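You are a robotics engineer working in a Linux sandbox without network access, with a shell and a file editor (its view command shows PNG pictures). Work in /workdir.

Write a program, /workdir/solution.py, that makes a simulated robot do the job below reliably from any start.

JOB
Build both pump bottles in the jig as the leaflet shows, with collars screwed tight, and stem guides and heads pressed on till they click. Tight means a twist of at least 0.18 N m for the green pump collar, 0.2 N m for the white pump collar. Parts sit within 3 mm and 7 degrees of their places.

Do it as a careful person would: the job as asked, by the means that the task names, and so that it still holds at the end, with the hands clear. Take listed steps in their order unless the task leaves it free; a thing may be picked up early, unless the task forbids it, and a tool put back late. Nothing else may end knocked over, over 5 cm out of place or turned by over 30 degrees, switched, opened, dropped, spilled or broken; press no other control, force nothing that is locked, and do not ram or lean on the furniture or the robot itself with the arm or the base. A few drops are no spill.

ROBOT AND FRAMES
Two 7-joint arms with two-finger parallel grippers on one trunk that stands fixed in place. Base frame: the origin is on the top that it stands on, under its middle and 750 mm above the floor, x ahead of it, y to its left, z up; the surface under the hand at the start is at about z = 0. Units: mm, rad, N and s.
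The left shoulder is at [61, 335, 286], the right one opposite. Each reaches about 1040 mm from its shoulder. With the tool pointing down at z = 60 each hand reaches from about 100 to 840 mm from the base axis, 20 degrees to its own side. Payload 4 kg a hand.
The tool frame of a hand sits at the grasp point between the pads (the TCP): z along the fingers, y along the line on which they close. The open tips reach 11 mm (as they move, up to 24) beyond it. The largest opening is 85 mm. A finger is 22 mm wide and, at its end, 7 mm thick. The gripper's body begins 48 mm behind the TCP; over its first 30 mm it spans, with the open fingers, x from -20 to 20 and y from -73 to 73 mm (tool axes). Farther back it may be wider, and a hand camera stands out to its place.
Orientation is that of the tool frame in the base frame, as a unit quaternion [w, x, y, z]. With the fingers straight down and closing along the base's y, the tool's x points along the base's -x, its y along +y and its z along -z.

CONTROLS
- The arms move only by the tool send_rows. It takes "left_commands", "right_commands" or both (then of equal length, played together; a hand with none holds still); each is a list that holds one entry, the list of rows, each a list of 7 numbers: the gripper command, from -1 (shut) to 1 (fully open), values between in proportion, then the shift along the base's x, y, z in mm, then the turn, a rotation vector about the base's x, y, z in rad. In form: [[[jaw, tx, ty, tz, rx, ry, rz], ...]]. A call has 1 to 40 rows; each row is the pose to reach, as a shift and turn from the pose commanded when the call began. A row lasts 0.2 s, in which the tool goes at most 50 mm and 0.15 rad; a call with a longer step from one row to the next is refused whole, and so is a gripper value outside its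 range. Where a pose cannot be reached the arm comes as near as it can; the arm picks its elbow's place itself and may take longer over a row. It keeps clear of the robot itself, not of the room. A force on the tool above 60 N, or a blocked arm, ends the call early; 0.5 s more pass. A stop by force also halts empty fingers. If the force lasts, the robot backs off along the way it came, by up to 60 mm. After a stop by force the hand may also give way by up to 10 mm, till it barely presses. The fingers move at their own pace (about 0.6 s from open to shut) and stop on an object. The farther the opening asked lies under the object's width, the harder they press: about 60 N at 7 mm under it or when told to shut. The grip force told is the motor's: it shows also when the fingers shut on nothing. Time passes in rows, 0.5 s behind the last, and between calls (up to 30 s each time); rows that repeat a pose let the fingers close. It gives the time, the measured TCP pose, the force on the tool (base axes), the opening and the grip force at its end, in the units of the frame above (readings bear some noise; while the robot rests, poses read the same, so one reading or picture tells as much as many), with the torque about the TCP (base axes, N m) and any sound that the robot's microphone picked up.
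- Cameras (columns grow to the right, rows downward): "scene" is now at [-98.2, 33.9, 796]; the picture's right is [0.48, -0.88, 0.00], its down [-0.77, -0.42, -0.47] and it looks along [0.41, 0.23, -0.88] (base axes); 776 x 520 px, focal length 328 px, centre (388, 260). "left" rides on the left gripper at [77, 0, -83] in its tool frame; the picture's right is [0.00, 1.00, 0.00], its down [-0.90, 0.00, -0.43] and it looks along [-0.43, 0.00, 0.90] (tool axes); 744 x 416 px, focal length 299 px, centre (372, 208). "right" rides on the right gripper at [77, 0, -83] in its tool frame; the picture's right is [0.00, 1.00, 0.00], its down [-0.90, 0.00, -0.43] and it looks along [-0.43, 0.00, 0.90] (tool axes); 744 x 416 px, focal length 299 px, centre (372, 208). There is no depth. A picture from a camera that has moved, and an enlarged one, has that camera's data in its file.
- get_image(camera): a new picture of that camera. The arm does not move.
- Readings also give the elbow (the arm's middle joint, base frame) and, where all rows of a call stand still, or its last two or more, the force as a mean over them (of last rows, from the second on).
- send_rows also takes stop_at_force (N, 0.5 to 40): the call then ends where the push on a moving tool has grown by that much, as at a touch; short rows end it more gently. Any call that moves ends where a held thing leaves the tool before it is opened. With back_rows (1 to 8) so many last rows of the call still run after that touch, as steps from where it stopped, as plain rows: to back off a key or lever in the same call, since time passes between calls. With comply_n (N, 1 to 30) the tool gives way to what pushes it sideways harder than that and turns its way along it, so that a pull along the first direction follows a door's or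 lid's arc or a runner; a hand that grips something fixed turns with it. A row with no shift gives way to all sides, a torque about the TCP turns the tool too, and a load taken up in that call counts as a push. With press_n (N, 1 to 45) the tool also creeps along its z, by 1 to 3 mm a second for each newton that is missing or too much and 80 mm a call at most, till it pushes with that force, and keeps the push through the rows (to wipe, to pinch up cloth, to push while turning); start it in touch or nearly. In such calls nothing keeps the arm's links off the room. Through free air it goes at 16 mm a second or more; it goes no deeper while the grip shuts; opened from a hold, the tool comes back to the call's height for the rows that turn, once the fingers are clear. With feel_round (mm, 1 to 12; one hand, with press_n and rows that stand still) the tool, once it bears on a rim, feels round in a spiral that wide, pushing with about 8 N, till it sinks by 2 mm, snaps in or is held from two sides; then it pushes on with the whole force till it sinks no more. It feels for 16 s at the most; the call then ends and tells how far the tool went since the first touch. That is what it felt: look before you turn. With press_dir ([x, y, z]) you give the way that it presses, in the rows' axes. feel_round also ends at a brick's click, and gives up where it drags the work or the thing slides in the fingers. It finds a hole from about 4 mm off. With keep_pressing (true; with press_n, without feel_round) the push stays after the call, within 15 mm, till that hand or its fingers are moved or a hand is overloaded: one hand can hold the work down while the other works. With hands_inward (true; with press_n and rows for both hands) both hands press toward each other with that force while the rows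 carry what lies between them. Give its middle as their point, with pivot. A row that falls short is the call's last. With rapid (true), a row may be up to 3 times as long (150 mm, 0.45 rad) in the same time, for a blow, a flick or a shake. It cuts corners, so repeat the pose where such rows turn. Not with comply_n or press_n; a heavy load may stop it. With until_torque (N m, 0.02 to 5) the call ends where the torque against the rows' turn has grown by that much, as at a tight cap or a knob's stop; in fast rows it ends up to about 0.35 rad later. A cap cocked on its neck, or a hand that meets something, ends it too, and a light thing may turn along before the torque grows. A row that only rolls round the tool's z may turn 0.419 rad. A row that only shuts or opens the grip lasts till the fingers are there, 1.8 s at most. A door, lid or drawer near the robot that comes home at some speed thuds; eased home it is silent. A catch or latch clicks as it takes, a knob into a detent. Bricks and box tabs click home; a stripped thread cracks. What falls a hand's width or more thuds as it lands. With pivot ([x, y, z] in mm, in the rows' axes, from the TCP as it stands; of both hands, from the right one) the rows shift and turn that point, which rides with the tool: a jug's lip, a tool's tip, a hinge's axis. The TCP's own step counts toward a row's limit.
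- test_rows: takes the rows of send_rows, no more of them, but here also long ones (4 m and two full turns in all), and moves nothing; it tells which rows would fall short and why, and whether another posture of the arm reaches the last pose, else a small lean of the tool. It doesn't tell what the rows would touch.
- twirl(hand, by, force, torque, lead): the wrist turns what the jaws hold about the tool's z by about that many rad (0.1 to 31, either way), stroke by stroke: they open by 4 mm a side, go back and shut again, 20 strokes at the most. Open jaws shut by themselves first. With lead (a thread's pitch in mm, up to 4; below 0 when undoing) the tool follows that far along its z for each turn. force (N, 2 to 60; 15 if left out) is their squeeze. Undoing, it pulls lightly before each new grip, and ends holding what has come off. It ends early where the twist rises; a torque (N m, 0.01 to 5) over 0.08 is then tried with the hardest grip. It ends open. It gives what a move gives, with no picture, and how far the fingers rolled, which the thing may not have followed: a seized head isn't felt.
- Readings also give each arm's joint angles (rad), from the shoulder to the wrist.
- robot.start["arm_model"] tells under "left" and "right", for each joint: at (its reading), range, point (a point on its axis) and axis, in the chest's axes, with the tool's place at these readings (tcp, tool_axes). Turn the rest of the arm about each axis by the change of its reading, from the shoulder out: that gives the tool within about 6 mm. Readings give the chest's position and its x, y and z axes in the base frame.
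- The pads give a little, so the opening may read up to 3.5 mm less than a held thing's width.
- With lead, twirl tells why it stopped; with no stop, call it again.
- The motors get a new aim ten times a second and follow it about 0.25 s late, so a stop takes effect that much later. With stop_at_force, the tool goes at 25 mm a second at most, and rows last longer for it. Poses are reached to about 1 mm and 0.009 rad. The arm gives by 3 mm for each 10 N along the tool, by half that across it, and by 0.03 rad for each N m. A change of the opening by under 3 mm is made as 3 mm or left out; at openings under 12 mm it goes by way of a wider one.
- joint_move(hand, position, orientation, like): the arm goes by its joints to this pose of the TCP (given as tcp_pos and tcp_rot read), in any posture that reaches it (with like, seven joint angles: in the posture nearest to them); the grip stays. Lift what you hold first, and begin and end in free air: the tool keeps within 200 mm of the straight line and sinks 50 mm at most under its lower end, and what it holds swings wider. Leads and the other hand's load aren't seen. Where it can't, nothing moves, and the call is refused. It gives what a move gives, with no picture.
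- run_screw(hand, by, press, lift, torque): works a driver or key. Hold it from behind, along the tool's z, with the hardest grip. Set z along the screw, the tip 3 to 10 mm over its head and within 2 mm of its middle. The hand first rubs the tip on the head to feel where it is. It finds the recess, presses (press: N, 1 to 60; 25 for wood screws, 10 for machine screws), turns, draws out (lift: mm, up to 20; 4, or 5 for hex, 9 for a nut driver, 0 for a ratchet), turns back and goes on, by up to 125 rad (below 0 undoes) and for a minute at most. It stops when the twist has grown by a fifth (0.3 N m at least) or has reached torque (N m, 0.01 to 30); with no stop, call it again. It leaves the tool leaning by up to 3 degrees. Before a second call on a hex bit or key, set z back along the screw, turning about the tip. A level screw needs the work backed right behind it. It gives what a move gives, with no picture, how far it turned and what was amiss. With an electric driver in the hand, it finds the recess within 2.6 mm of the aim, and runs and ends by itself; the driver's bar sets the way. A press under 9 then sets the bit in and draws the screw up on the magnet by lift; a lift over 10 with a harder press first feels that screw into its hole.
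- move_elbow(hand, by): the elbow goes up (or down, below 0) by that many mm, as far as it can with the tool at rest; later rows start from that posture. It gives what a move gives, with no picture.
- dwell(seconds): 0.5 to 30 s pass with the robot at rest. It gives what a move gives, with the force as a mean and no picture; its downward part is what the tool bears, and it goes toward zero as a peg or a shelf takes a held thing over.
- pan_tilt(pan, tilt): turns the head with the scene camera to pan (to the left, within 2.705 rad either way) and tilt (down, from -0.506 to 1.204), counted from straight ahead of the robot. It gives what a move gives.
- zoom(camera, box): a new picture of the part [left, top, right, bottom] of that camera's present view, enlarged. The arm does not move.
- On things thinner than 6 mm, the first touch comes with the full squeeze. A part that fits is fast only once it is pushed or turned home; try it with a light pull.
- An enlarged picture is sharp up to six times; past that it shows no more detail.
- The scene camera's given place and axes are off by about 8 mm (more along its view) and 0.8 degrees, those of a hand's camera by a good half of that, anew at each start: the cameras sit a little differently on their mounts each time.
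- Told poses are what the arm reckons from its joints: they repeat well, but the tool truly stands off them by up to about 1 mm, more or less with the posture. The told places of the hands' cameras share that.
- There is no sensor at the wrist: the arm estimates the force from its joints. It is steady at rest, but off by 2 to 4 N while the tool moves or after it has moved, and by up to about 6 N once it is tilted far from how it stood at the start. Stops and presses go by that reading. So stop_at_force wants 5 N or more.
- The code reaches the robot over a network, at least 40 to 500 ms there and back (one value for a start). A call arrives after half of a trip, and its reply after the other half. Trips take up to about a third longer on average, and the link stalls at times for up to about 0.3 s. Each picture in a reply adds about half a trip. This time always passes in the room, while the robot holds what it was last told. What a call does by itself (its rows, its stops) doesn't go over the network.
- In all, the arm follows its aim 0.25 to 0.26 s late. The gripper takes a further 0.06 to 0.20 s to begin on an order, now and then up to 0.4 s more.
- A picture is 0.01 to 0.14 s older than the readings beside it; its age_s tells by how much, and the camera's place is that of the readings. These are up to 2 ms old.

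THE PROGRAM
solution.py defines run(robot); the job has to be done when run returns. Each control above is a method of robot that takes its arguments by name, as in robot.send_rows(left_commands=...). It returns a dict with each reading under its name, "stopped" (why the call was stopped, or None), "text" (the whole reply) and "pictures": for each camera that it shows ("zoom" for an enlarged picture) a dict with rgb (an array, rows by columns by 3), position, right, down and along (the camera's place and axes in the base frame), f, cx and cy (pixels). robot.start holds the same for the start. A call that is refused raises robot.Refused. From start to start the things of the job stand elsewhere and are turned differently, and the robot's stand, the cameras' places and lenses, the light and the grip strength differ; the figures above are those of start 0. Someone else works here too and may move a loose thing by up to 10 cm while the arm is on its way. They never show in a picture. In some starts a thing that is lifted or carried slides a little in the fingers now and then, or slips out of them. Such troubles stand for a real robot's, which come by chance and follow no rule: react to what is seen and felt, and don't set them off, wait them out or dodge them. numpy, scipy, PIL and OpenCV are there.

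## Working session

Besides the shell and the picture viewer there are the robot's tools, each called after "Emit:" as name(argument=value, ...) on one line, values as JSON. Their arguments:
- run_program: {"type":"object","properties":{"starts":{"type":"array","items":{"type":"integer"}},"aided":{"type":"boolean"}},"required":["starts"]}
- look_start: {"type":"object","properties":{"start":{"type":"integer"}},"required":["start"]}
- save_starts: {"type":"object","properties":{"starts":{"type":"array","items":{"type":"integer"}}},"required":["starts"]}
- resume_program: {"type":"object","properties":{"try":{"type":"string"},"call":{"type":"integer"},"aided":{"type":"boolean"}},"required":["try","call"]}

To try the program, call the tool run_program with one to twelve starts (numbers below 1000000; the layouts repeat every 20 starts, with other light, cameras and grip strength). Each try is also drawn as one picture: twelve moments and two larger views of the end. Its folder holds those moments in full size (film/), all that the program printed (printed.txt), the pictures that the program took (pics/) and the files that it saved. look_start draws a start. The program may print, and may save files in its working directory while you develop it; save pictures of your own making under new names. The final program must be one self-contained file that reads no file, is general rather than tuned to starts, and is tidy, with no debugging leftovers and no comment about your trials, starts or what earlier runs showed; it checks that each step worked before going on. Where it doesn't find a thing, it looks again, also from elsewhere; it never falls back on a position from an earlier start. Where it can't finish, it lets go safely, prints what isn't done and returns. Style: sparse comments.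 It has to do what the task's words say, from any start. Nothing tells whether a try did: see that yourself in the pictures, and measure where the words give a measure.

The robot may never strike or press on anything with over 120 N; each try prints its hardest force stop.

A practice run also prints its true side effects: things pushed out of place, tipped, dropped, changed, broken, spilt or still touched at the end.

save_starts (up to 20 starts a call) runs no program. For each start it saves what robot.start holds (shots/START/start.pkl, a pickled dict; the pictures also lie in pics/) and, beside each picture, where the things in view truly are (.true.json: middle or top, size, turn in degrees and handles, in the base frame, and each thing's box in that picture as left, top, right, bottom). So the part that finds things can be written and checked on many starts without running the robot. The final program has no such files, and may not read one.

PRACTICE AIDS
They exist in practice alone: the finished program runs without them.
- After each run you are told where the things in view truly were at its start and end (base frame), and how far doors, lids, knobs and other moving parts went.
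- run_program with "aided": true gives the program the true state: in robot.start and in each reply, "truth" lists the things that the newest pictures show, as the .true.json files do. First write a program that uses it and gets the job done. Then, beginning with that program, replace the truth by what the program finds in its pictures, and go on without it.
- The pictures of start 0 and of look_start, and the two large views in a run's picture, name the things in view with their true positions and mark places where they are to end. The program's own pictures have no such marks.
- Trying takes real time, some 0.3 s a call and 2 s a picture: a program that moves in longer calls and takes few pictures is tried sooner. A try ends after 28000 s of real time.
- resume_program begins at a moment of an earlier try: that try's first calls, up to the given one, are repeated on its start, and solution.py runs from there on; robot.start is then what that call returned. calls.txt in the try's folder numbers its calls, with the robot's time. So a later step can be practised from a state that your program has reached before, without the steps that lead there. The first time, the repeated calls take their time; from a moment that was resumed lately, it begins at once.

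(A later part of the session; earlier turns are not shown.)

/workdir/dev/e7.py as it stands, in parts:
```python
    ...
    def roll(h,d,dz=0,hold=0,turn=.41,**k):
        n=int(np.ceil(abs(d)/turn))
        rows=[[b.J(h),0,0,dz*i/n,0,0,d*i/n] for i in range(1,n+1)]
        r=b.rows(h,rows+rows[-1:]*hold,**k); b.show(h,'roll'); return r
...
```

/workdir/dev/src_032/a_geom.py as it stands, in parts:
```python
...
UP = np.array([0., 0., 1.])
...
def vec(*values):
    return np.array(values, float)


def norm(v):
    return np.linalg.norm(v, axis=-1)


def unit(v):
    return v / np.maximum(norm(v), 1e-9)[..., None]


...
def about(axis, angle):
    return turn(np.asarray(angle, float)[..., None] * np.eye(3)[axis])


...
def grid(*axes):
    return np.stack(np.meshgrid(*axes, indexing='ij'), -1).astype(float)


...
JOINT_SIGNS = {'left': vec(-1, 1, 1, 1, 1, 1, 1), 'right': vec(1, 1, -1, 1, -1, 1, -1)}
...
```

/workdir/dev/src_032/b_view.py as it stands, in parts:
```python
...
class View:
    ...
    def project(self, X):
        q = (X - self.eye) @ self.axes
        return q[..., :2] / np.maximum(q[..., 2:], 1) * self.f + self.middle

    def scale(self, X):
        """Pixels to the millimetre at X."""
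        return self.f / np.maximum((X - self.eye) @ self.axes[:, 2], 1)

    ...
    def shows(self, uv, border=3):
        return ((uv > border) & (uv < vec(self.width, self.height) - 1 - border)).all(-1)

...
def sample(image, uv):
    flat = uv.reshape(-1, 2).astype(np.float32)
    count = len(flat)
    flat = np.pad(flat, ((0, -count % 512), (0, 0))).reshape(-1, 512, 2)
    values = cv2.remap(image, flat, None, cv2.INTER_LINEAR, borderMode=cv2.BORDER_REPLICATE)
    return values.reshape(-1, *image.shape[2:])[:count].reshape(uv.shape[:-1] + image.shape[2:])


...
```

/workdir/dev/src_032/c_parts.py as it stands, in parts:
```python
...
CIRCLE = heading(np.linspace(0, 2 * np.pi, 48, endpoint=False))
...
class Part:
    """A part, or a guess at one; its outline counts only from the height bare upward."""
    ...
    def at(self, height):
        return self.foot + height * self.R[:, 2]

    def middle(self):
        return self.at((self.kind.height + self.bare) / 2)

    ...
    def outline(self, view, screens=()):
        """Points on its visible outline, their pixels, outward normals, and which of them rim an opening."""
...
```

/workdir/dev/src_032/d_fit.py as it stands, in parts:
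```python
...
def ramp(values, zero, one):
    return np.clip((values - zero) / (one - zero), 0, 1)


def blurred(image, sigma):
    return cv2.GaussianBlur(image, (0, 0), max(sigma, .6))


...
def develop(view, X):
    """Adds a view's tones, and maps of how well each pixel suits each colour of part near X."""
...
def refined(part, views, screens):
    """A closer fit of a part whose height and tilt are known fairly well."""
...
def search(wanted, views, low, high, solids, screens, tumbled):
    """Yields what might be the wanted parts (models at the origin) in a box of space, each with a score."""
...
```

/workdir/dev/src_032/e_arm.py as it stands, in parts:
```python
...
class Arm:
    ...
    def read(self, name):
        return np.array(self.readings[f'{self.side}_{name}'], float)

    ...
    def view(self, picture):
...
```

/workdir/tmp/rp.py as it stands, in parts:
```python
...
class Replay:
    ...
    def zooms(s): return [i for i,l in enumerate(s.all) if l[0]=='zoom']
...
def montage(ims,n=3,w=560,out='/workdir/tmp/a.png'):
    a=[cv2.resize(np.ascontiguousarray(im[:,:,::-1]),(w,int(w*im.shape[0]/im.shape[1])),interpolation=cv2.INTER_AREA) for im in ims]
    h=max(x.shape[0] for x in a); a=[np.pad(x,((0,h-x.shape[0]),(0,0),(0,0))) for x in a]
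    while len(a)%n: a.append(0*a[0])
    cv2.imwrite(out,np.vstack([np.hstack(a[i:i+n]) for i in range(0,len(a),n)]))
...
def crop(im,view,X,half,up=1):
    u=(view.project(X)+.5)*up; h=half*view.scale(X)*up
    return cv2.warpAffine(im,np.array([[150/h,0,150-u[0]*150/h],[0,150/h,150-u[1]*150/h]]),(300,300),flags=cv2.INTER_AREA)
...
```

View /workdir/tmp/a.png

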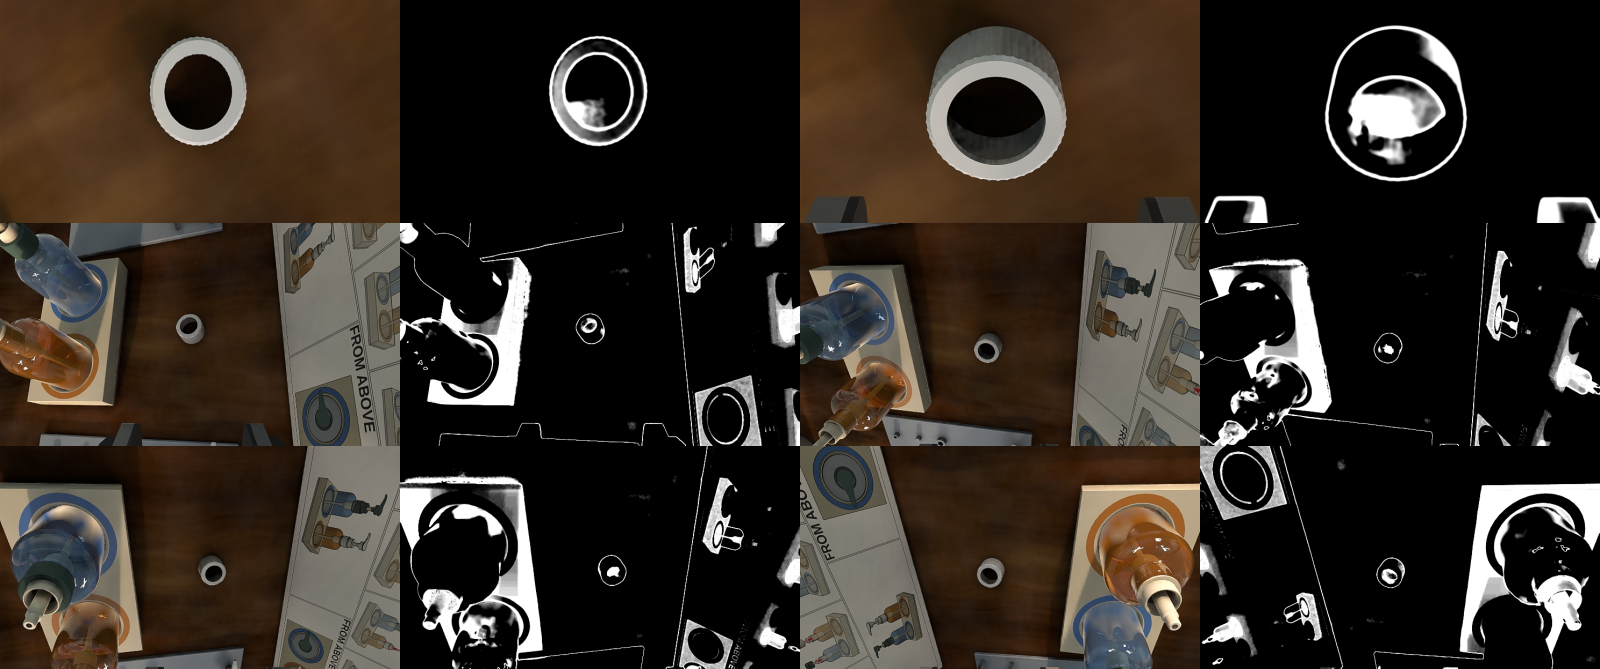

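```bash
cd /workdir && cat > tmp/w1.py <<'E'
from tmp.rp import *
out={}
for d in sorted(glob.glob('runs/03[012]_*'))[int(sys.argv[1])::2]:
    r=Replay(d); txt=open(d+'/out.txt').read()
    m=re.search(r'board \[(.*?)\] 24\d\S* 12\d\S* (\S+)',txt)
    mid=vec(*map(float,m[1].split()),6); ax=about(2,np.radians(float(m[2])))
    B=mid+grid(np.arange(-110,111,10),np.arange(-50,51,10),[0]).reshape(-1,3)@ax.T
    f=int(re.search(r'\[(\d+) \d+s\] fit',txt)[1]); rows=[]
    todo=[(z,'survey',None,None) for z in [z for z in r.zooms() if z>=f][:4]]
    for x in re.finditer(r'\[(\d+) \d+s\] take (white \w+|piston|chamber) \w+ cost \S+ slant \S+ \S+ \[(.*?)\] \[.*\] (\S+)',txt):
        for z in [z for z in r.zooms() if z<int(x[1])][-2:]: todo.append((z,x[2],vec(*map(float,x[3].split())),float(x[4])))
    for z,name,foot,rate in todo:
        v=r.view(z); X=mid if foot is None else foot+UP*(120 if name=='chamber' else 10)
        develop(v,X); scale=min(v.scale(X),30)
        bright,red,blue=np.moveaxis(blurred(v.tones,.4*scale),-1,0); warm=red-blue
        green = ramp(-red - blue, .03, .11) * ramp(warm, .1, -.1)
        b=warm[(warm > -.36) & (warm < -.17) & (green < .1)]; h=np.median(b) if b.size>warm.size/20 else np.nan
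        uv=v.project(B); ok=v.shows(uv); g=np.percentile(sample(warm,uv[ok]),[10,35,60]) if ok.sum()>8 else [np.nan]*3
        w=[np.nan]*3
        if foot is not None:
            p=Part(KINDS[name.split()[-1]],'white',foot,bare=113*(name=='chamber')); _,uv,n,inner=p.outline(v)
            if (~inner).sum()>10: w=np.percentile(sample(warm,(uv-n*scale*1.8)[~inner]),[15,50,85])
        rows.append((z,v.side,name,rate,h,*g,*w))
    out[d[5:]]=(r.arms['left'].cast,r.arms['right'].cast,rows)
pickle.dump(out,open('tmp/w1_%s.pkl'%sys.argv[1],'wb'))
E
export OMP_NUM_THREADS=1; (python3 -m tmp.w1 0 & python3 -m tmp.w1 1; wait) 2>&1 | tail -3; cat > tmp/w2.py <<'E'
from tmp.rp import *
import warnings; warnings.simplefilter('ignore')
D={**pickle.load(open('tmp/w1_0.pkl','rb')),**pickle.load(open('tmp/w1_1.pkl','rb'))}
def rng(a): return '%5.2f %5.2f %5.2f'%tuple(np.nanpercentile(a,[0,50,100])) if np.isfinite(a).any() else ' '*17
print('run  castL castR | survey board | close board (geom) | heuristic | white p50 | white p15 | piston p50 | chamber p50 | min rating')
for k in sorted(D):
    l,r,rows=D[k]; A=np.array([x[4:] for x in rows],float); n=np.array([x[2][:5] for x in rows]); rate=np.array([x[3] or 1 for x in rows])
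    print(k[-3:],'%.2f %.2f'%(l[1]-l[2],r[1]-r[2]),'|','%.2f'%np.nanmedian(A[n=='surve',2]),'|',rng(A[(n!='surve')&(n!='chamb'),2]),'|',rng(A[:,0]),'|',rng(A[n=='white',5]),'|',rng(A[n=='pisto',5])[:11],'|',rng(A[n=='chamb',5])[:11],'| %.2f'%rate.min())
E
python3 -m tmp.w2
```

```text
run  castL castR | survey board | close board (geom) | heuristic | white p50 | white p15 | piston p50 | chamber p50 | min rating
305 0.11 0.10 | -0.28 |                   | -0.32 -0.28 -0.25 |                   |             | -0.08 -0.06 | 0.86
306 0.10 0.14 | -0.29 | -0.30 -0.28 -0.25 | -0.31 -0.28 -0.24 | -0.11 -0.11 -0.10 | -0.06 -0.03 | -0.07 -0.05 | 0.83
308 0.10 0.19 | -0.29 | -0.29 -0.28 -0.27 | -0.30 -0.28 -0.26 | -0.14 -0.12 -0.11 | -0.05 -0.03 | -0.04 -0.03 | 0.80
309 0.05 -0.06 | -0.28 | -0.29 -0.28 -0.27 | -0.31 -0.28 -0.26 | -0.12 -0.11 -0.10 | -0.02 -0.01 | -0.08 -0.06 | 0.71
312 0.08 0.17 | -0.28 | -0.29 -0.28 -0.26 | -0.32 -0.28 -0.23 | -0.13 -0.13 -0.12 | -0.06 -0.03 | -0.07 -0.06 | 0.78
313 0.03 0.09 | -0.29 | -0.30 -0.29 -0.28 | -0.30 -0.29 -0.25 | -0.12 -0.11 -0.10 | -0.08 -0.02 | -0.06 -0.04 | 0.79
314 0.16 0.13 | -0.29 | -0.31 -0.29 -0.25 | -0.31 -0.29 -0.25 | -0.14 -0.13 -0.11 | -0.05 -0.02 | -0.06 -0.05 | 0.67
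315 0.10 0.03 | -0.28 | -0.29 -0.28 -0.27 | -0.30 -0.28 -0.25 | -0.27 -0.12 -0.11 | -0.04 -0.03 | -0.07 -0.06 | 0.81
316 0.07 0.09 | -0.28 | -0.31 -0.29 -0.28 | -0.30 -0.28 -0.25 | -0.11 -0.11  0.21 | -0.05 -0.03 | -0.04 -0.04 | 0.85
317 0.07 0.03 | -0.28 | -0.29 -0.29 -0.24 | -0.30 -0.29 -0.24 | -0.13 -0.11 -0.09 | -0.04 -0.03 | -0.06 -0.04 | 0.72
318 0.00 0.02 | -0.29 | -0.30 -0.29 -0.28 | -0.32 -0.29 -0.26 | -0.11 -0.10 -0.09 | -0.04 -0.02 | -0.07 -0.07 | 0.83
319 0.08 0.16 | -0.27 | -0.28 -0.27 -0.24 | -0.29 -0.27 -0.24 | -0.10 -0.10 -0.09 | -0.04 -0.02 | -0.05 -0.04 | 0.86
240 0.12 0.15 | -0.27 |                   | -0.33 -0.29 -0.25 |                   |             | -0.06 -0.04 | 0.89
241 0.12 0.07 | -0.28 |                   | -0.30 -0.29 -0.26 |                   |             | -0.07 -0.05 | 0.84
243 0.07 0.07 | -0.28 | -0.29 -0.28 -0.26 | -0.30 -0.27 -0.25 | -0.16 -0.12 -0.08 | -0.04 -0.03 | -0.08 -0.07 | 0.83
244 0.00 0.14 | -0.29 |                   | -0.30 -0.28 -0.25 |                   |             | -0.06 -0.04 | 0.84
245 0.23 0.15 | -0.29 |                   | -0.30 -0.28 -0.26 |                   |             |             | 1.00
247 0.05 0.16 | -0.27 | -0.29 -0.27 -0.24 | -0.32 -0.27 -0.24 | -0.19 -0.12 -0.11 | -0.06 -0.02 | -0.06 -0.05 | 0.79
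249 0.03 0.02 | -0.29 |                   | -0.30 -0.28 -0.27 |                   |             | -0.09 -0.07 | 0.88
251 0.09 0.04 | -0.29 | -0.30 -0.29 -0.24 | -0.30 -0.29 -0.24 | -0.23 -0.11 -0.08 | -0.04 -0.03 | -0.06 -0.05 | 0.69
252 0.03 -0.01 | -0.28 |                   | -0.31 -0.29 -0.26 |                   |             | -0.04 -0.02 | 0.81
255 0.09 0.05 | -0.28 |                   | -0.30 -0.28 -0.26 |                   |             | -0.06 -0.05 | 0.85
257 0.03 0.07 | -0.29 | -0.27 -0.26 -0.25 | -0.31 -0.29 -0.25 | -0.14 -0.14 -0.14 |             | -0.06 -0.05 | 0.63
259 0.08 0.06 | -0.28 | -0.28 -0.26 -0.25 | -0.30 -0.27 -0.25 | -0.13 -0.09  0.71 | -0.04  0.42 | -0.07 -0.05 | 0.22
260 0.04 0.02 | -0.28 |                   | -0.31 -0.29 -0.26 |                   |             | -0.05 -0.01 | 0.85
261 0.43 0.23 | -0.32 | -0.33 -0.31 -0.29 | -0.32 -0.29 -0.27 | -0.18 -0.14 -0.06 | -0.05 -0.03 | -0.07 -0.06 | 0.83
262 0.10 0.08 | -0.29 | -0.29 -0.28 -0.23 | -0.30 -0.28 -0.23 | -0.14 -0.11 -0.09 | -0.04 -0.02 | -0.05 -0.05 | 0.62
263 0.08 0.08 | -0.28 | -0.30 -0.28 -0.24 | -0.32 -0.28 -0.24 | -0.13 -0.12 -0.10 | -0.04 -0.03 | -0.06 -0.06 | 0.86
264 0.11 0.16 | -0.29 |                   | -0.31 -0.28 -0.26 |                   |             | -0.07 -0.06 | 0.86
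265 -0.02 -0.03 | -0.27 |                   | -0.33 -0.28 -0.23 |                   |             | -0.10 -0.05 | 0.84
266 0.21 0.20 | -0.33 |                   | -0.35 -0.33 -0.30 |                   |             | -0.11 -0.10 | 0.80
267 0.13 0.14 | -0.28 | -0.28 -0.27 -0.26 | -0.32 -0.28 -0.24 | -0.13 -0.10  0.26 | -0.04 -0.02 | -0.05 -0.04 | 0.71
268 0.16 0.17 | -0.28 |                   | -0.32 -0.28 -0.25 |                   |             | -0.07 -0.06 | 0.75
269 0.02 0.11 | -0.28 | -0.31 -0.29 -0.26 | -0.30 -0.29 -0.25 | -0.27 -0.12 -0.06 | -0.01 -0.01 | -0.09 -0.06 | 0.27
270 0.14 0.10 | -0.28 |                   | -0.28 -0.27 -0.25 |                   |             |             | 1.00
271 0.28 0.29 | -0.38 | -0.41 -0.39 -0.36 | -0.32 -0.28 -0.19 | -0.24 -0.20 -0.13 | -0.14 -0.13 | -0.10 -0.07 | 0.31
```

```bash
cd /workdir && cat > tmp/k5.py <<'E'
from tmp.rp import *
ims=[]
def show(run,k,X,n,half=26):
    r=Replay(run)
    for z in [z for z in r.zooms() if z<k][-n:]:
        v=r.view(z); ims.append(crop(v.rgb,v,X,half))
show('032_start267',521,vec(223.5,146,15),4); show('032_start267',527,vec(223.5,146,15),2)
show('032_start267',682,vec(368,190,9),2)
for d in sorted(glob.glob('runs/03[12]_*')):
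    txt=open(d+'/out.txt').read()
    for m in re.finditer(r'\[(\d+) \d+s\] found (\w+) (collar|guide) \[(.*?)\] \[(.*?)\]',txt):
        a=vec(*map(float,m[5].split()))
        if int(m[1])>60 and a[2]<.5 and '267' not in d:
            X=vec(*map(float,m[4].split()))+a*KINDS[m[3]].height/2; print(d,m[0])
            show(d,int(m[1]),X,4); t=re.search(r'\[(\d+) \d+s\] take',txt[m.end():]); show(d,int(t[1]),X,2)
            ims+=[ims[-1]*0]*2
montage(ims,8,190)
E
python3 -m tmp.k5
```

```text
runs/031_start243 [532 1176s] found white guide [272.29  94.85  18.02] [-0. -0. -1.]
runs/031_start251 [611 1298s] found white guide [ 129.35 -103.62   12.01] [ 0.  0. -1.]
runs/032_start261 [827 1776s] found white guide [331.98 140.5   12.  ] [ 0. -0. -1.]
```

View /workdir/tmp/a.png

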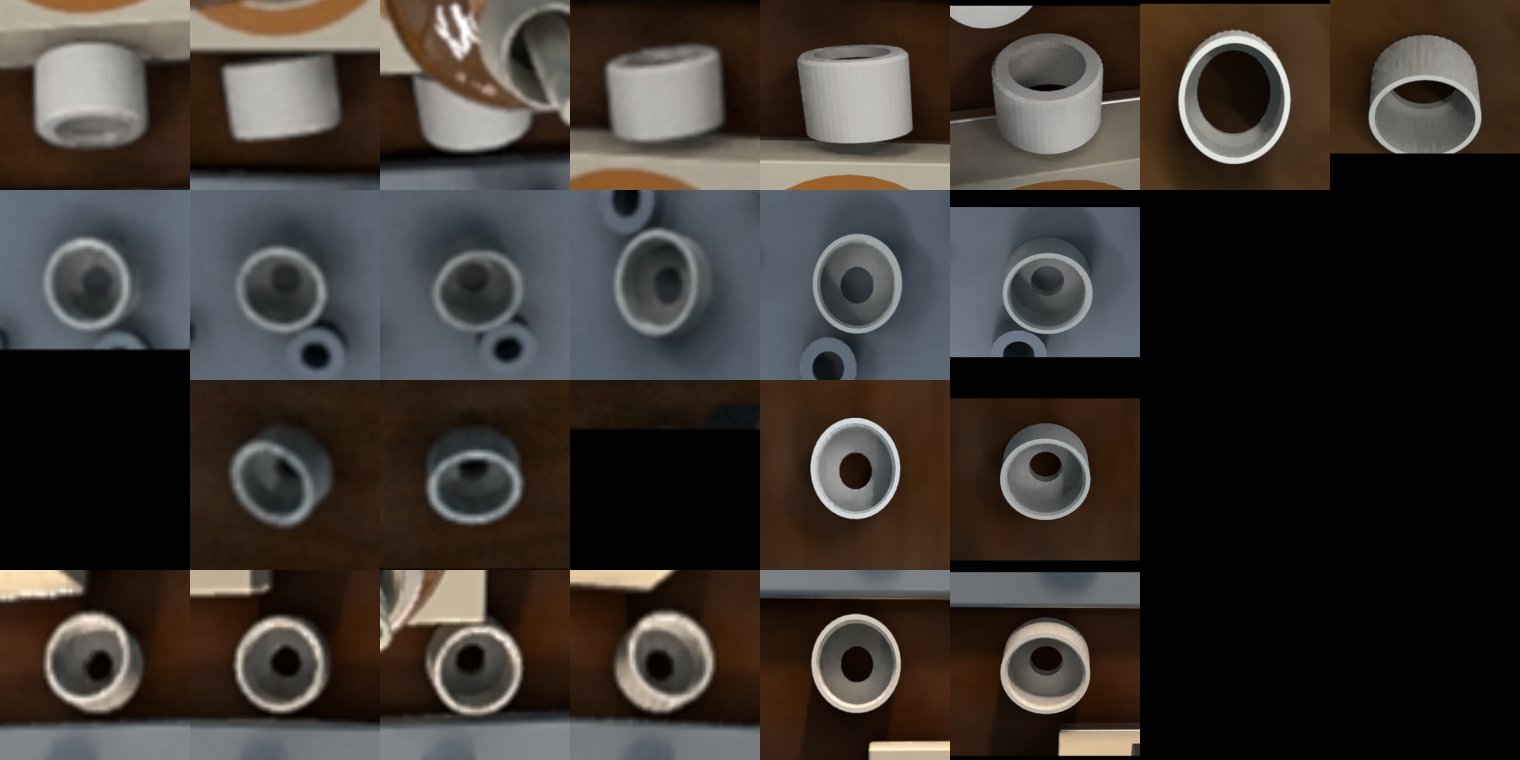

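```bash
cd /workdir && cat > tmp/k6.py <<'E'
from tmp.rp import *
import tmp.rp as m
m.note=lambda *a:None
def meas(part,v):
    k=part.kind; top=part.at(k.height)
    def ring(r): return sample(v.tones,v.project(top+r*CIRCLE@part.R.T))
    def step(r,d=.6): return norm((ring(r+d)-ring(r-d))*vec(1,3,3))
    off=np.degrees(np.arccos(unit(v.eye-top)@part.R[:,2]))
    return off,np.median(step(k.mouth)),np.median(step(k.cavity-.2,.5)),np.mean(step(k.mouth)>step(k.cavity-.2,.5))
rows=[]
for d in sorted(glob.glob('runs/03[012]_*'))[int(sys.argv[1])::2]:
    r=Replay(d); txt=open(d+'/out.txt').read()
    for x in re.finditer(r'\[(\d+) \d+s\] take (\w+) (collar|guide) \w+ cost \S+ slant (\S+) \S+ \[(.*?)\] \[.*\] (\S+)',txt):
        k=KINDS[x[3]]; foot=vec(*map(float,x[5].split())); slant=float(x[4])
        if 1.2<slant<2.2 or float(x[6])<.45 or (slant<1 and min(abs(foot[2]-vec(0,6)))>.3): continue
        flipped=slant>2 or ('267' in d and int(x[1])>600)
        if slant>2: foot=foot-k.height*UP
        p=Part(k,x[2],foot); V=[develop(r.view(z),p.middle()) for z in [z for z in r.zooms() if z<int(x[1])][-2:]]
        p=refined(p,V,())
        rows.append((d[-3:],x[1],x[2],x[3],flipped,[meas(p,v) for v in V]))
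pickle.dump(rows,open('tmp/k6_%s.pkl'%sys.argv[1],'wb'))
E
export OMP_NUM_THREADS=1; (python3 -m tmp.k6 0 & python3 -m tmp.k6 1; wait) 2>&1 | tail -3; cat > tmp/k7.py <<'E'
from tmp.rp import *
R=pickle.load(open('tmp/k6_0.pkl','rb'))+pickle.load(open('tmp/k6_1.pkl','rb'))
for kind in ('collar','guide'):
    U=[r for r in R if r[3]==kind and not r[4]]
    print(kind,len(U))
    for r in sorted(U,key=lambda r:np.mean([x[3] for x in r[5]]))[:5]+[r for r in R if r[3]==kind and r[4]]: print('  ',*r[:5],np.array(r[5]).ravel())
E
python3 -m tmp.k7; echo; grep -h -A1 "wobbled" runs/0{28,30,31,32}_*/out.txt | awk '/wobbled/{gsub(/[\[\]]/," "); z=$6; w=$0; getline n; if (z<100) print int(z/5)*5, (n ~ /felt/ ? "again" : "in")}' | sort | uniq -c
```

```text
collar 48
   308 43 green collar False [11.62  0.14  0.11  0.56 46.24  0.44  0.11  0.67]
   257 41 white collar False [ 7.29  0.62  0.06  0.62 32.48  0.29  0.05  0.73]
   308 282 green collar False [ 1.22  2.46  0.05  1.   27.39  1.09  0.05  1.  ]
   308 401 white collar False [ 1.35  2.85  0.02  1.   27.04  1.42  0.02  1.  ]
   312 260 green collar False [ 0.95  2.24  0.04  1.   27.85  1.86  0.03  1.  ]
   267 680 white collar True [ 7.39  0.1   0.61  0.19 41.65  0.05  0.53  0.08]
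   267 829 white collar True [ 5.64  0.32  0.66  0.48 17.8   0.08  0.69  0.06]
guide 39
   308 501 green guide False [ 1.21  2.23  0.07  1.   26.43  2.12  0.05  1.  ]
   308 523 white guide False [ 1.27  2.16  0.03  1.   26.89  1.39  0.02  1.  ]
   312 519 green guide False [ 7.67  2.3   0.07  1.   13.73  2.3   0.05  1.  ]
   312 542 white guide False [ 1.17  2.97  0.02  1.   27.04  2.28  0.01  1.  ]
   314 437 green guide False [ 2.07  1.72  0.07  1.   24.57  1.13  0.06  1.  ]
   243 537 white guide True [ 1.15  0.69  0.48  0.94 25.93  0.08  0.36  0.29]
   251 617 white guide True [ 2.34  2.46  0.43  1.   25.83  0.08  0.31  0.33]
   261 833 white guide True [ 1.13  2.59  0.73  1.   25.72  0.08  0.26  0.33]

      2 15 in
     29 20 again
      4 20 in
     50 25 again
      5 25 in
      4 30 again
      1 30 in
      1 35 again
      1 35 in
      1 40 again
      1 40 in
      7 50 again
     11 55 again
      1 55 in
```

```bash
cd /workdir && cat > tmp/k8.py <<'E'
from tmp.rp import *
r=Replay('032_start265')
for i in list(range(150,156))+list(range(173,183))+list(range(200,208)):
    l=r.all[i]; s=l[2]
    if l[0]!='send_rows': continue
    T={t['name']:t for t in s.get('truth') or []}
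    ch=min([t for t in s.get('truth') or [] if t['name']=='pump chamber'],key=lambda t:abs(t['centre'][1]-s['right_tcp_pos'][1]),default=None)
    b=T.get('empty brown bottle')
    print(i,{k:v for k,v in l[1].items() if 'comm' not in k},np.array(l[1]['right_commands'][0][-1][1:4]),np.array(s['right_tcp_pos']),np.array(s['right_ft_force']),(s['stopped'] or '')[:30],ch and (ch['centre'],ch['tilt']),b and (b['centre'],b['tilt']))
E
python3 -m tmp.k8 | cut -c1-250
```

```text
150 {} [  0.    -0.   -79.01] [230.2 191.9 212.6] [ 0.2  0.6 -2. ]  ([228.0, 197.0, 133.0], 0) ([227.0, 102.0, 69.0], 0)
151 {'stop_at_force': 7} [  0.     0.   -55.33] [230.4 192.1 199.2] [ 0.4 -0.1  0.6] stopped in row 14 (right hand) ([228.0, 197.0, 119.0], 0) ([227.0, 102.0, 69.0], 0)
152 {'press_n': 6, 'press_dir': [0, 0, -1]} [0. 0. 0.] [230.6 192.3 177.1] [ 1.6 -2.3  8.4]  ([228.0, 198.0, 97.0], 0) ([227.0, 102.0, 69.0], 0)
153 {'stop_at_force': 7} [  0.     0.   -19.85] [231.1 192.4 159.4] [ 2.6 -1.2  0.7] stopped in row 18 (right hand) ([228.0, 197.0, 80.0], 0) ([227.0, 102.0, 69.0], 0)
154 {} [0. 0. 0.] [231.1 192.3 159.2] [ 2.6 -0.9 -0.4]  ([228.0, 197.0, 80.0], 0) ([227.0, 102.0, 69.0], 0)
155 {} [ 0.   0.  31.6] [231.1 192.5 190.3] [ 1.  -1.8 -1.2]  ([228.0, 197.0, 80.0], 0) ([227.0, 102.0, 69.0], 0)
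173 {} [ -0.  -0. -81.] [232.3  94.  211.8] [ 1.3 -1.  -0.8]  ([227.0, 103.0, 133.0], 1) ([227.0, 102.0, 69.0], 0)
174 {'stop_at_force': 7} [  0.     0.   -55.41] [232.   94.3 198. ] [ 0.6 -2.   0.8] stopped in row 13 (right hand) ([227.0, 104.0, 119.0], 1) ([227.0, 103.0, 69.0], 0)
175 {'press_n': 6, 'press_dir': [0, 0, -1]} [0. 0. 0.] [232.4  94.2 176.4] [0.2 1.9 6.8]  ([227.0, 104.0, 97.0], 1) ([228.0, 103.0, 69.0], 0)
176 {'stop_at_force': 7} [  0.     0.   -20.06] [232.7  94.6 175.9] [ 1.1  0.8 -0.8] stopped in row 5 (right hand): ([227.0, 105.0, 97.0], 2) ([227.0, 104.0, 69.0], 1)
177 {} [ 0.    0.   25.11] [232.3  93.9 201.4] [ 1.5 -0.4 -0.7]  ([226.0, 105.0, 122.0], 3) ([228.0, 103.0, 69.0], 0)
178 {} [-0.01 -0.6  -0.01] [232.2  94.1 201.2] [ 1.8 -1.1 -1.5]  ([226.0, 104.0, 122.0], 2) ([228.0, 103.0, 69.0], 0)
179 {'stop_at_force': 7} [  0.     0.   -44.76] [232.5  93.5 198.6] [1.6 0.5 0.9] stopped in row 6 (right hand): ([226.0, 104.0, 119.0], 2) ([228.0, 103.0, 69.0], 0)
180 {'press_n': 6, 'press_dir': [0, 0, -1]} [0. 0. 0.] [232.7  94.4 198.1] [ 3.  -0.2  9.1]  ([226.0, 105.0, 119.0], 3) ([228.0, 104.0, 69.0], 0)
181 {} [0.   0.   3.47] [232.6  93.5 198.2] [3.  0.8 3.4]  ([226.0, 104.0, 119.0], 3) ([228.0, 103.0, 69.0], 0)
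182 {} [-0.1  -0.04 -0.02] [232.8  93.4 198.3] [3.2 0.5 1. ]  ([226.0, 104.0, 119.0], 3) ([228.0, 103.0, 69.0], 0)
200 {'press_n': 6, 'press_dir': [0, 0, -1]} [0. 0. 0.] [232.4  94.2 197.4] [ 1.2 -2.   6.9]  ([223.0, 107.0, 119.0], 6) ([226.0, 105.0, 69.0], 2)
201 {} [0.   0.   3.18] [232.4  94.2 197.7] [ 0.1 -1.1  1.4]  ([223.0, 107.0, 119.0], 6) ([226.0, 104.0, 69.0], 2)
202 {} [  0.     0.   105.25] [231.9  93.6 303. ] [ 1.1 -0.8 -2.7]  ([223.0, 106.0, 225.0], 6) ([228.0, 104.0, 69.0], 0)
203 {} [ 22.29 -38.38  -2.82] [254.5  55.5 299.7] [1.5 1.1 1. ]  ([246.0, 68.0, 221.0], 5) ([228.0, 104.0, 69.0], 0)
205 {} [-23.14  37.9  -10.2 ] [231.   93.7 289.1] [ 1.9 -2.3  0.6]  ([223.0, 107.0, 211.0], 6) ([228.0, 104.0, 69.0], 0)
206 {} [ -0.  -0. -81.] [231.2  93.7 208.5] [1.8 2.  0.6]  ([206.0, 138.0, 151.0], 46) ([212.0, 129.0, 71.0], 46)
207 {'stop_at_force': 7} [  0.     0.   -52.24] [231.2  93.7 156.1] [0.8 1.1 1.3]  ([203.0, 147.0, 110.0], 61) ([212.0, 130.0, 61.0], 77)
```

```bash
cd /workdir && for d in runs/0{28,30,31,32}_*; do n=$(grep -A1 "wobbled" $d/out.txt | awk '/wobbled/{gsub(/[\[\]]/," "); z=$6; getline n; if (z<100 && n ~ /felt/) c++} END{print c+0}'); [ $n -gt 0 ] && echo $d $n; done; grep -c refused runs/0{28,30,32}_*/out.txt | grep -v ":0" | tr '\n' ' '; cat > tmp/k9.py <<'E'
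from tmp.rp import *
r=Replay('032_start265')
for i in range(56,92):
    l=r.all[i]; s=l[2]
    if l[0]!='joint_move': continue
    h=l[1]['hand']
    print(i,h,np.array(l[1]['position']),np.array(l[1]['like'])*JOINT_SIGNS[h],s[:20] if isinstance(s,str) else np.array(s[h+'_joint angles'])*JOINT_SIGNS[h])
r=Replay('032_start268')
for i in range(286,302):
    l=r.all[i]; s=l[2]
    if l[0]=='send_rows': print(i,np.array(l[1]['right_commands'][0][-1][1:4]),np.array(s['right_tcp_pos']),np.array(s['right_ft_force']),(s['stopped'] or '')[:30],Rotation.from_quat(np.roll(s['right_tcp_rot'],-1)).as_matrix().T[1:].ravel())
E
python3 -m tmp.k9 | cut -c1-200
```

```text
runs/028_start206 1
runs/030_start309 4
runs/031_start257 63
runs/032_start261 3
runs/032_start265 6
runs/032_start267 1
runs/032_start271 25
runs/028_start201/out.txt:1 runs/028_start202/out.txt:1 runs/028_start207/out.txt:1 runs/030_start312/out.txt:7 runs/032_start260/out.txt:16 runs/032_start261/out.txt:2 runs/032_start265/out.txt:13 runs/032_start267/out.txt:1 runs/032_start271/out.txt:1 57 left [289.87 280.66 311.47] [-0.13  0.15  0.    1.77 -0.07  1.64 -1.64] [-0.17  0.15  0.06  1.77 -0.07  1.64 -1.63]
59 left [240.75 252.3  326.31] [-0.4  -0.08  0.    1.9  -0.    1.56 -1.95] [-0.32 -0.07 -0.07  1.9  -0.    1.56 -1.94]
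61 left [145.38 120.42 279.84] [-1.46  0.3   0.    1.81  0.2   1.65  2.77] [-1.41  0.3  -0.06  1.81  0.21  1.66  2.75]
64 left [122.32 284.19 184.22] [-0.6   0.21  0.    2.35 -0.01  1.21 -0.18] it found no way ther
65 left [161.85 220.8  229.28] [-1.    0.25 -0.03  2.09  0.1   1.45  1.28] [-0.98  0.25 -0.04  2.09  0.1   1.45  1.29]
66 left [122.32 284.19 184.22] [-0.6   0.21  0.    2.35 -0.01  1.21 -0.18] it found no way ther
67 left [122.32 284.19 184.22] [-0.6   0.21  0.    2.35 -0.01  1.21 -0.18] it found no way ther
68 left [143.91 263.27 208.84] [-0.78  0.22 -0.02  2.22  0.05  1.35  0.56] [-0.76  0.23 -0.03  2.22  0.05  1.35  0.56]
69 left [122.32 284.19 184.22] [-0.6   0.21  0.    2.35 -0.01  1.21 -0.18] it found no way ther
70 left [122.32 284.19 184.22] [-0.6   0.21  0.    2.35 -0.01  1.21 -0.18] it found no way ther
71 left [129.73 280.11 199.84] [-0.67  0.21 -0.02  2.29  0.02  1.3   0.19] [-0.69  0.21  0.01  2.29  0.02  1.3   0.2 ]
72 left [122.32 284.19 184.22] [-0.6   0.21  0.    2.35 -0.01  1.21 -0.18] it found no way ther
75 left [435.27 330.   763.81] [ 0.   -0.42  0.    1.35  0.    0.95  0.2 ] [-0.01 -0.42  0.01  1.35 -0.    0.96  0.2 ]
77 right [122.32 284.19 184.22] [ 1.17  0.75 -0.    1.36  0.74  1.04  1.2 ] it found no way ther
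78 right [468.91  59.39 483.16] [ 0.6   0.16 -0.    1.36  0.37  1.02 -0.3 ] [ 0.55  0.16  0.06  1.36  0.35  1.01 -0.29]
79 right [122.32 284.19 184.22] [ 1.17  0.75 -0.    1.36  0.74  1.04  1.2 ] it found no way ther
80 right [122.32 284.19 184.22] [ 1.17  0.75 -0.    1.36  0.74  1.04  1.2 ] it found no way ther
81 right [319.1  211.57 333.8 ] [0.87 0.45 0.03 1.36 0.55 1.05 0.45] [0.85 0.45 0.06 1.36 0.53 1.04 0.46]
82 right [122.32 284.19 184.22] [ 1.17  0.75 -0.    1.36  0.74  1.04  1.2 ] it found no way ther
83 right [122.32 284.19 184.22] [ 1.17  0.75 -0.    1.36  0.74  1.04  1.2 ] it found no way ther
84 right [218.04 255.44 261.  ] [1.02 0.59 0.03 1.36 0.63 1.06 0.83] [0.99 0.59 0.06 1.37 0.62 1.05 0.83]
85 right [122.32 284.19 184.22] [ 1.17  0.75 -0.    1.36  0.74  1.04  1.2 ] it found no way ther
89 right [166.3  273.91 269.52] [0.98 0.58 0.03 1.63 1.18 0.96 0.65] [0.97 0.58 0.04 1.63 1.17 0.96 0.65]
90 right [129.7  275.59 183.07] [ 1.1   0.65 -0.    1.93  1.74  0.77  0.47] [1.07 0.65 0.04 1.93 1.74 0.74 0.45]
287 [-11.26  12.46 -16.02] [285.2 115.6  47.9] [-0.9  0.5  1.6]  [ 0.71  0.71 -0.   -0.51  0.51 -0.7 ]
288 [-16.23  16.23 -22.29] [280.6 120.2  42.2] [ 0.1 -0.3  2.5] stopped in row 6 (right hand): [ 0.71  0.71  0.   -0.51  0.51 -0.7 ]
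291 [  0.     0.   141.51] [280.7 120.1 182.9] [0.1 1.2 0.3]  [ 0.71  0.7   0.   -0.5   0.51 -0.7 ]
292 [0. 0. 0.] [280.7 120.  182.9] [0.2 1.2 0.4]  [ 0.71  0.71  0.   -0.51  0.51 -0.7 ]
295 [-56.57  56.57   0.  ] [296.1 104.  183.9] [-0.2  0.   1.7]  [ 0.71  0.71  0.   -0.51  0.51 -0.7 ]
296 [   0.      0.   -119.78] [296.3 103.9  63.3] [0.3 1.2 1.4]  [ 0.71  0.71 -0.   -0.51  0.51 -0.7 ]
298 [-11.77  11.48 -16.02] [284.7 115.3  48. ] [0.9 0.5 1.4]  [ 0.71  0.71 -0.   -0.51  0.51 -0.7 ]
299 [-16.23  16.23 -22.29] [280.7 120.2  42.4] [-0.2  0.9  2.5] stopped in row 6 (right hand): [ 0.71  0.71  0.   -0.51  0.51 -0.7 ]
```

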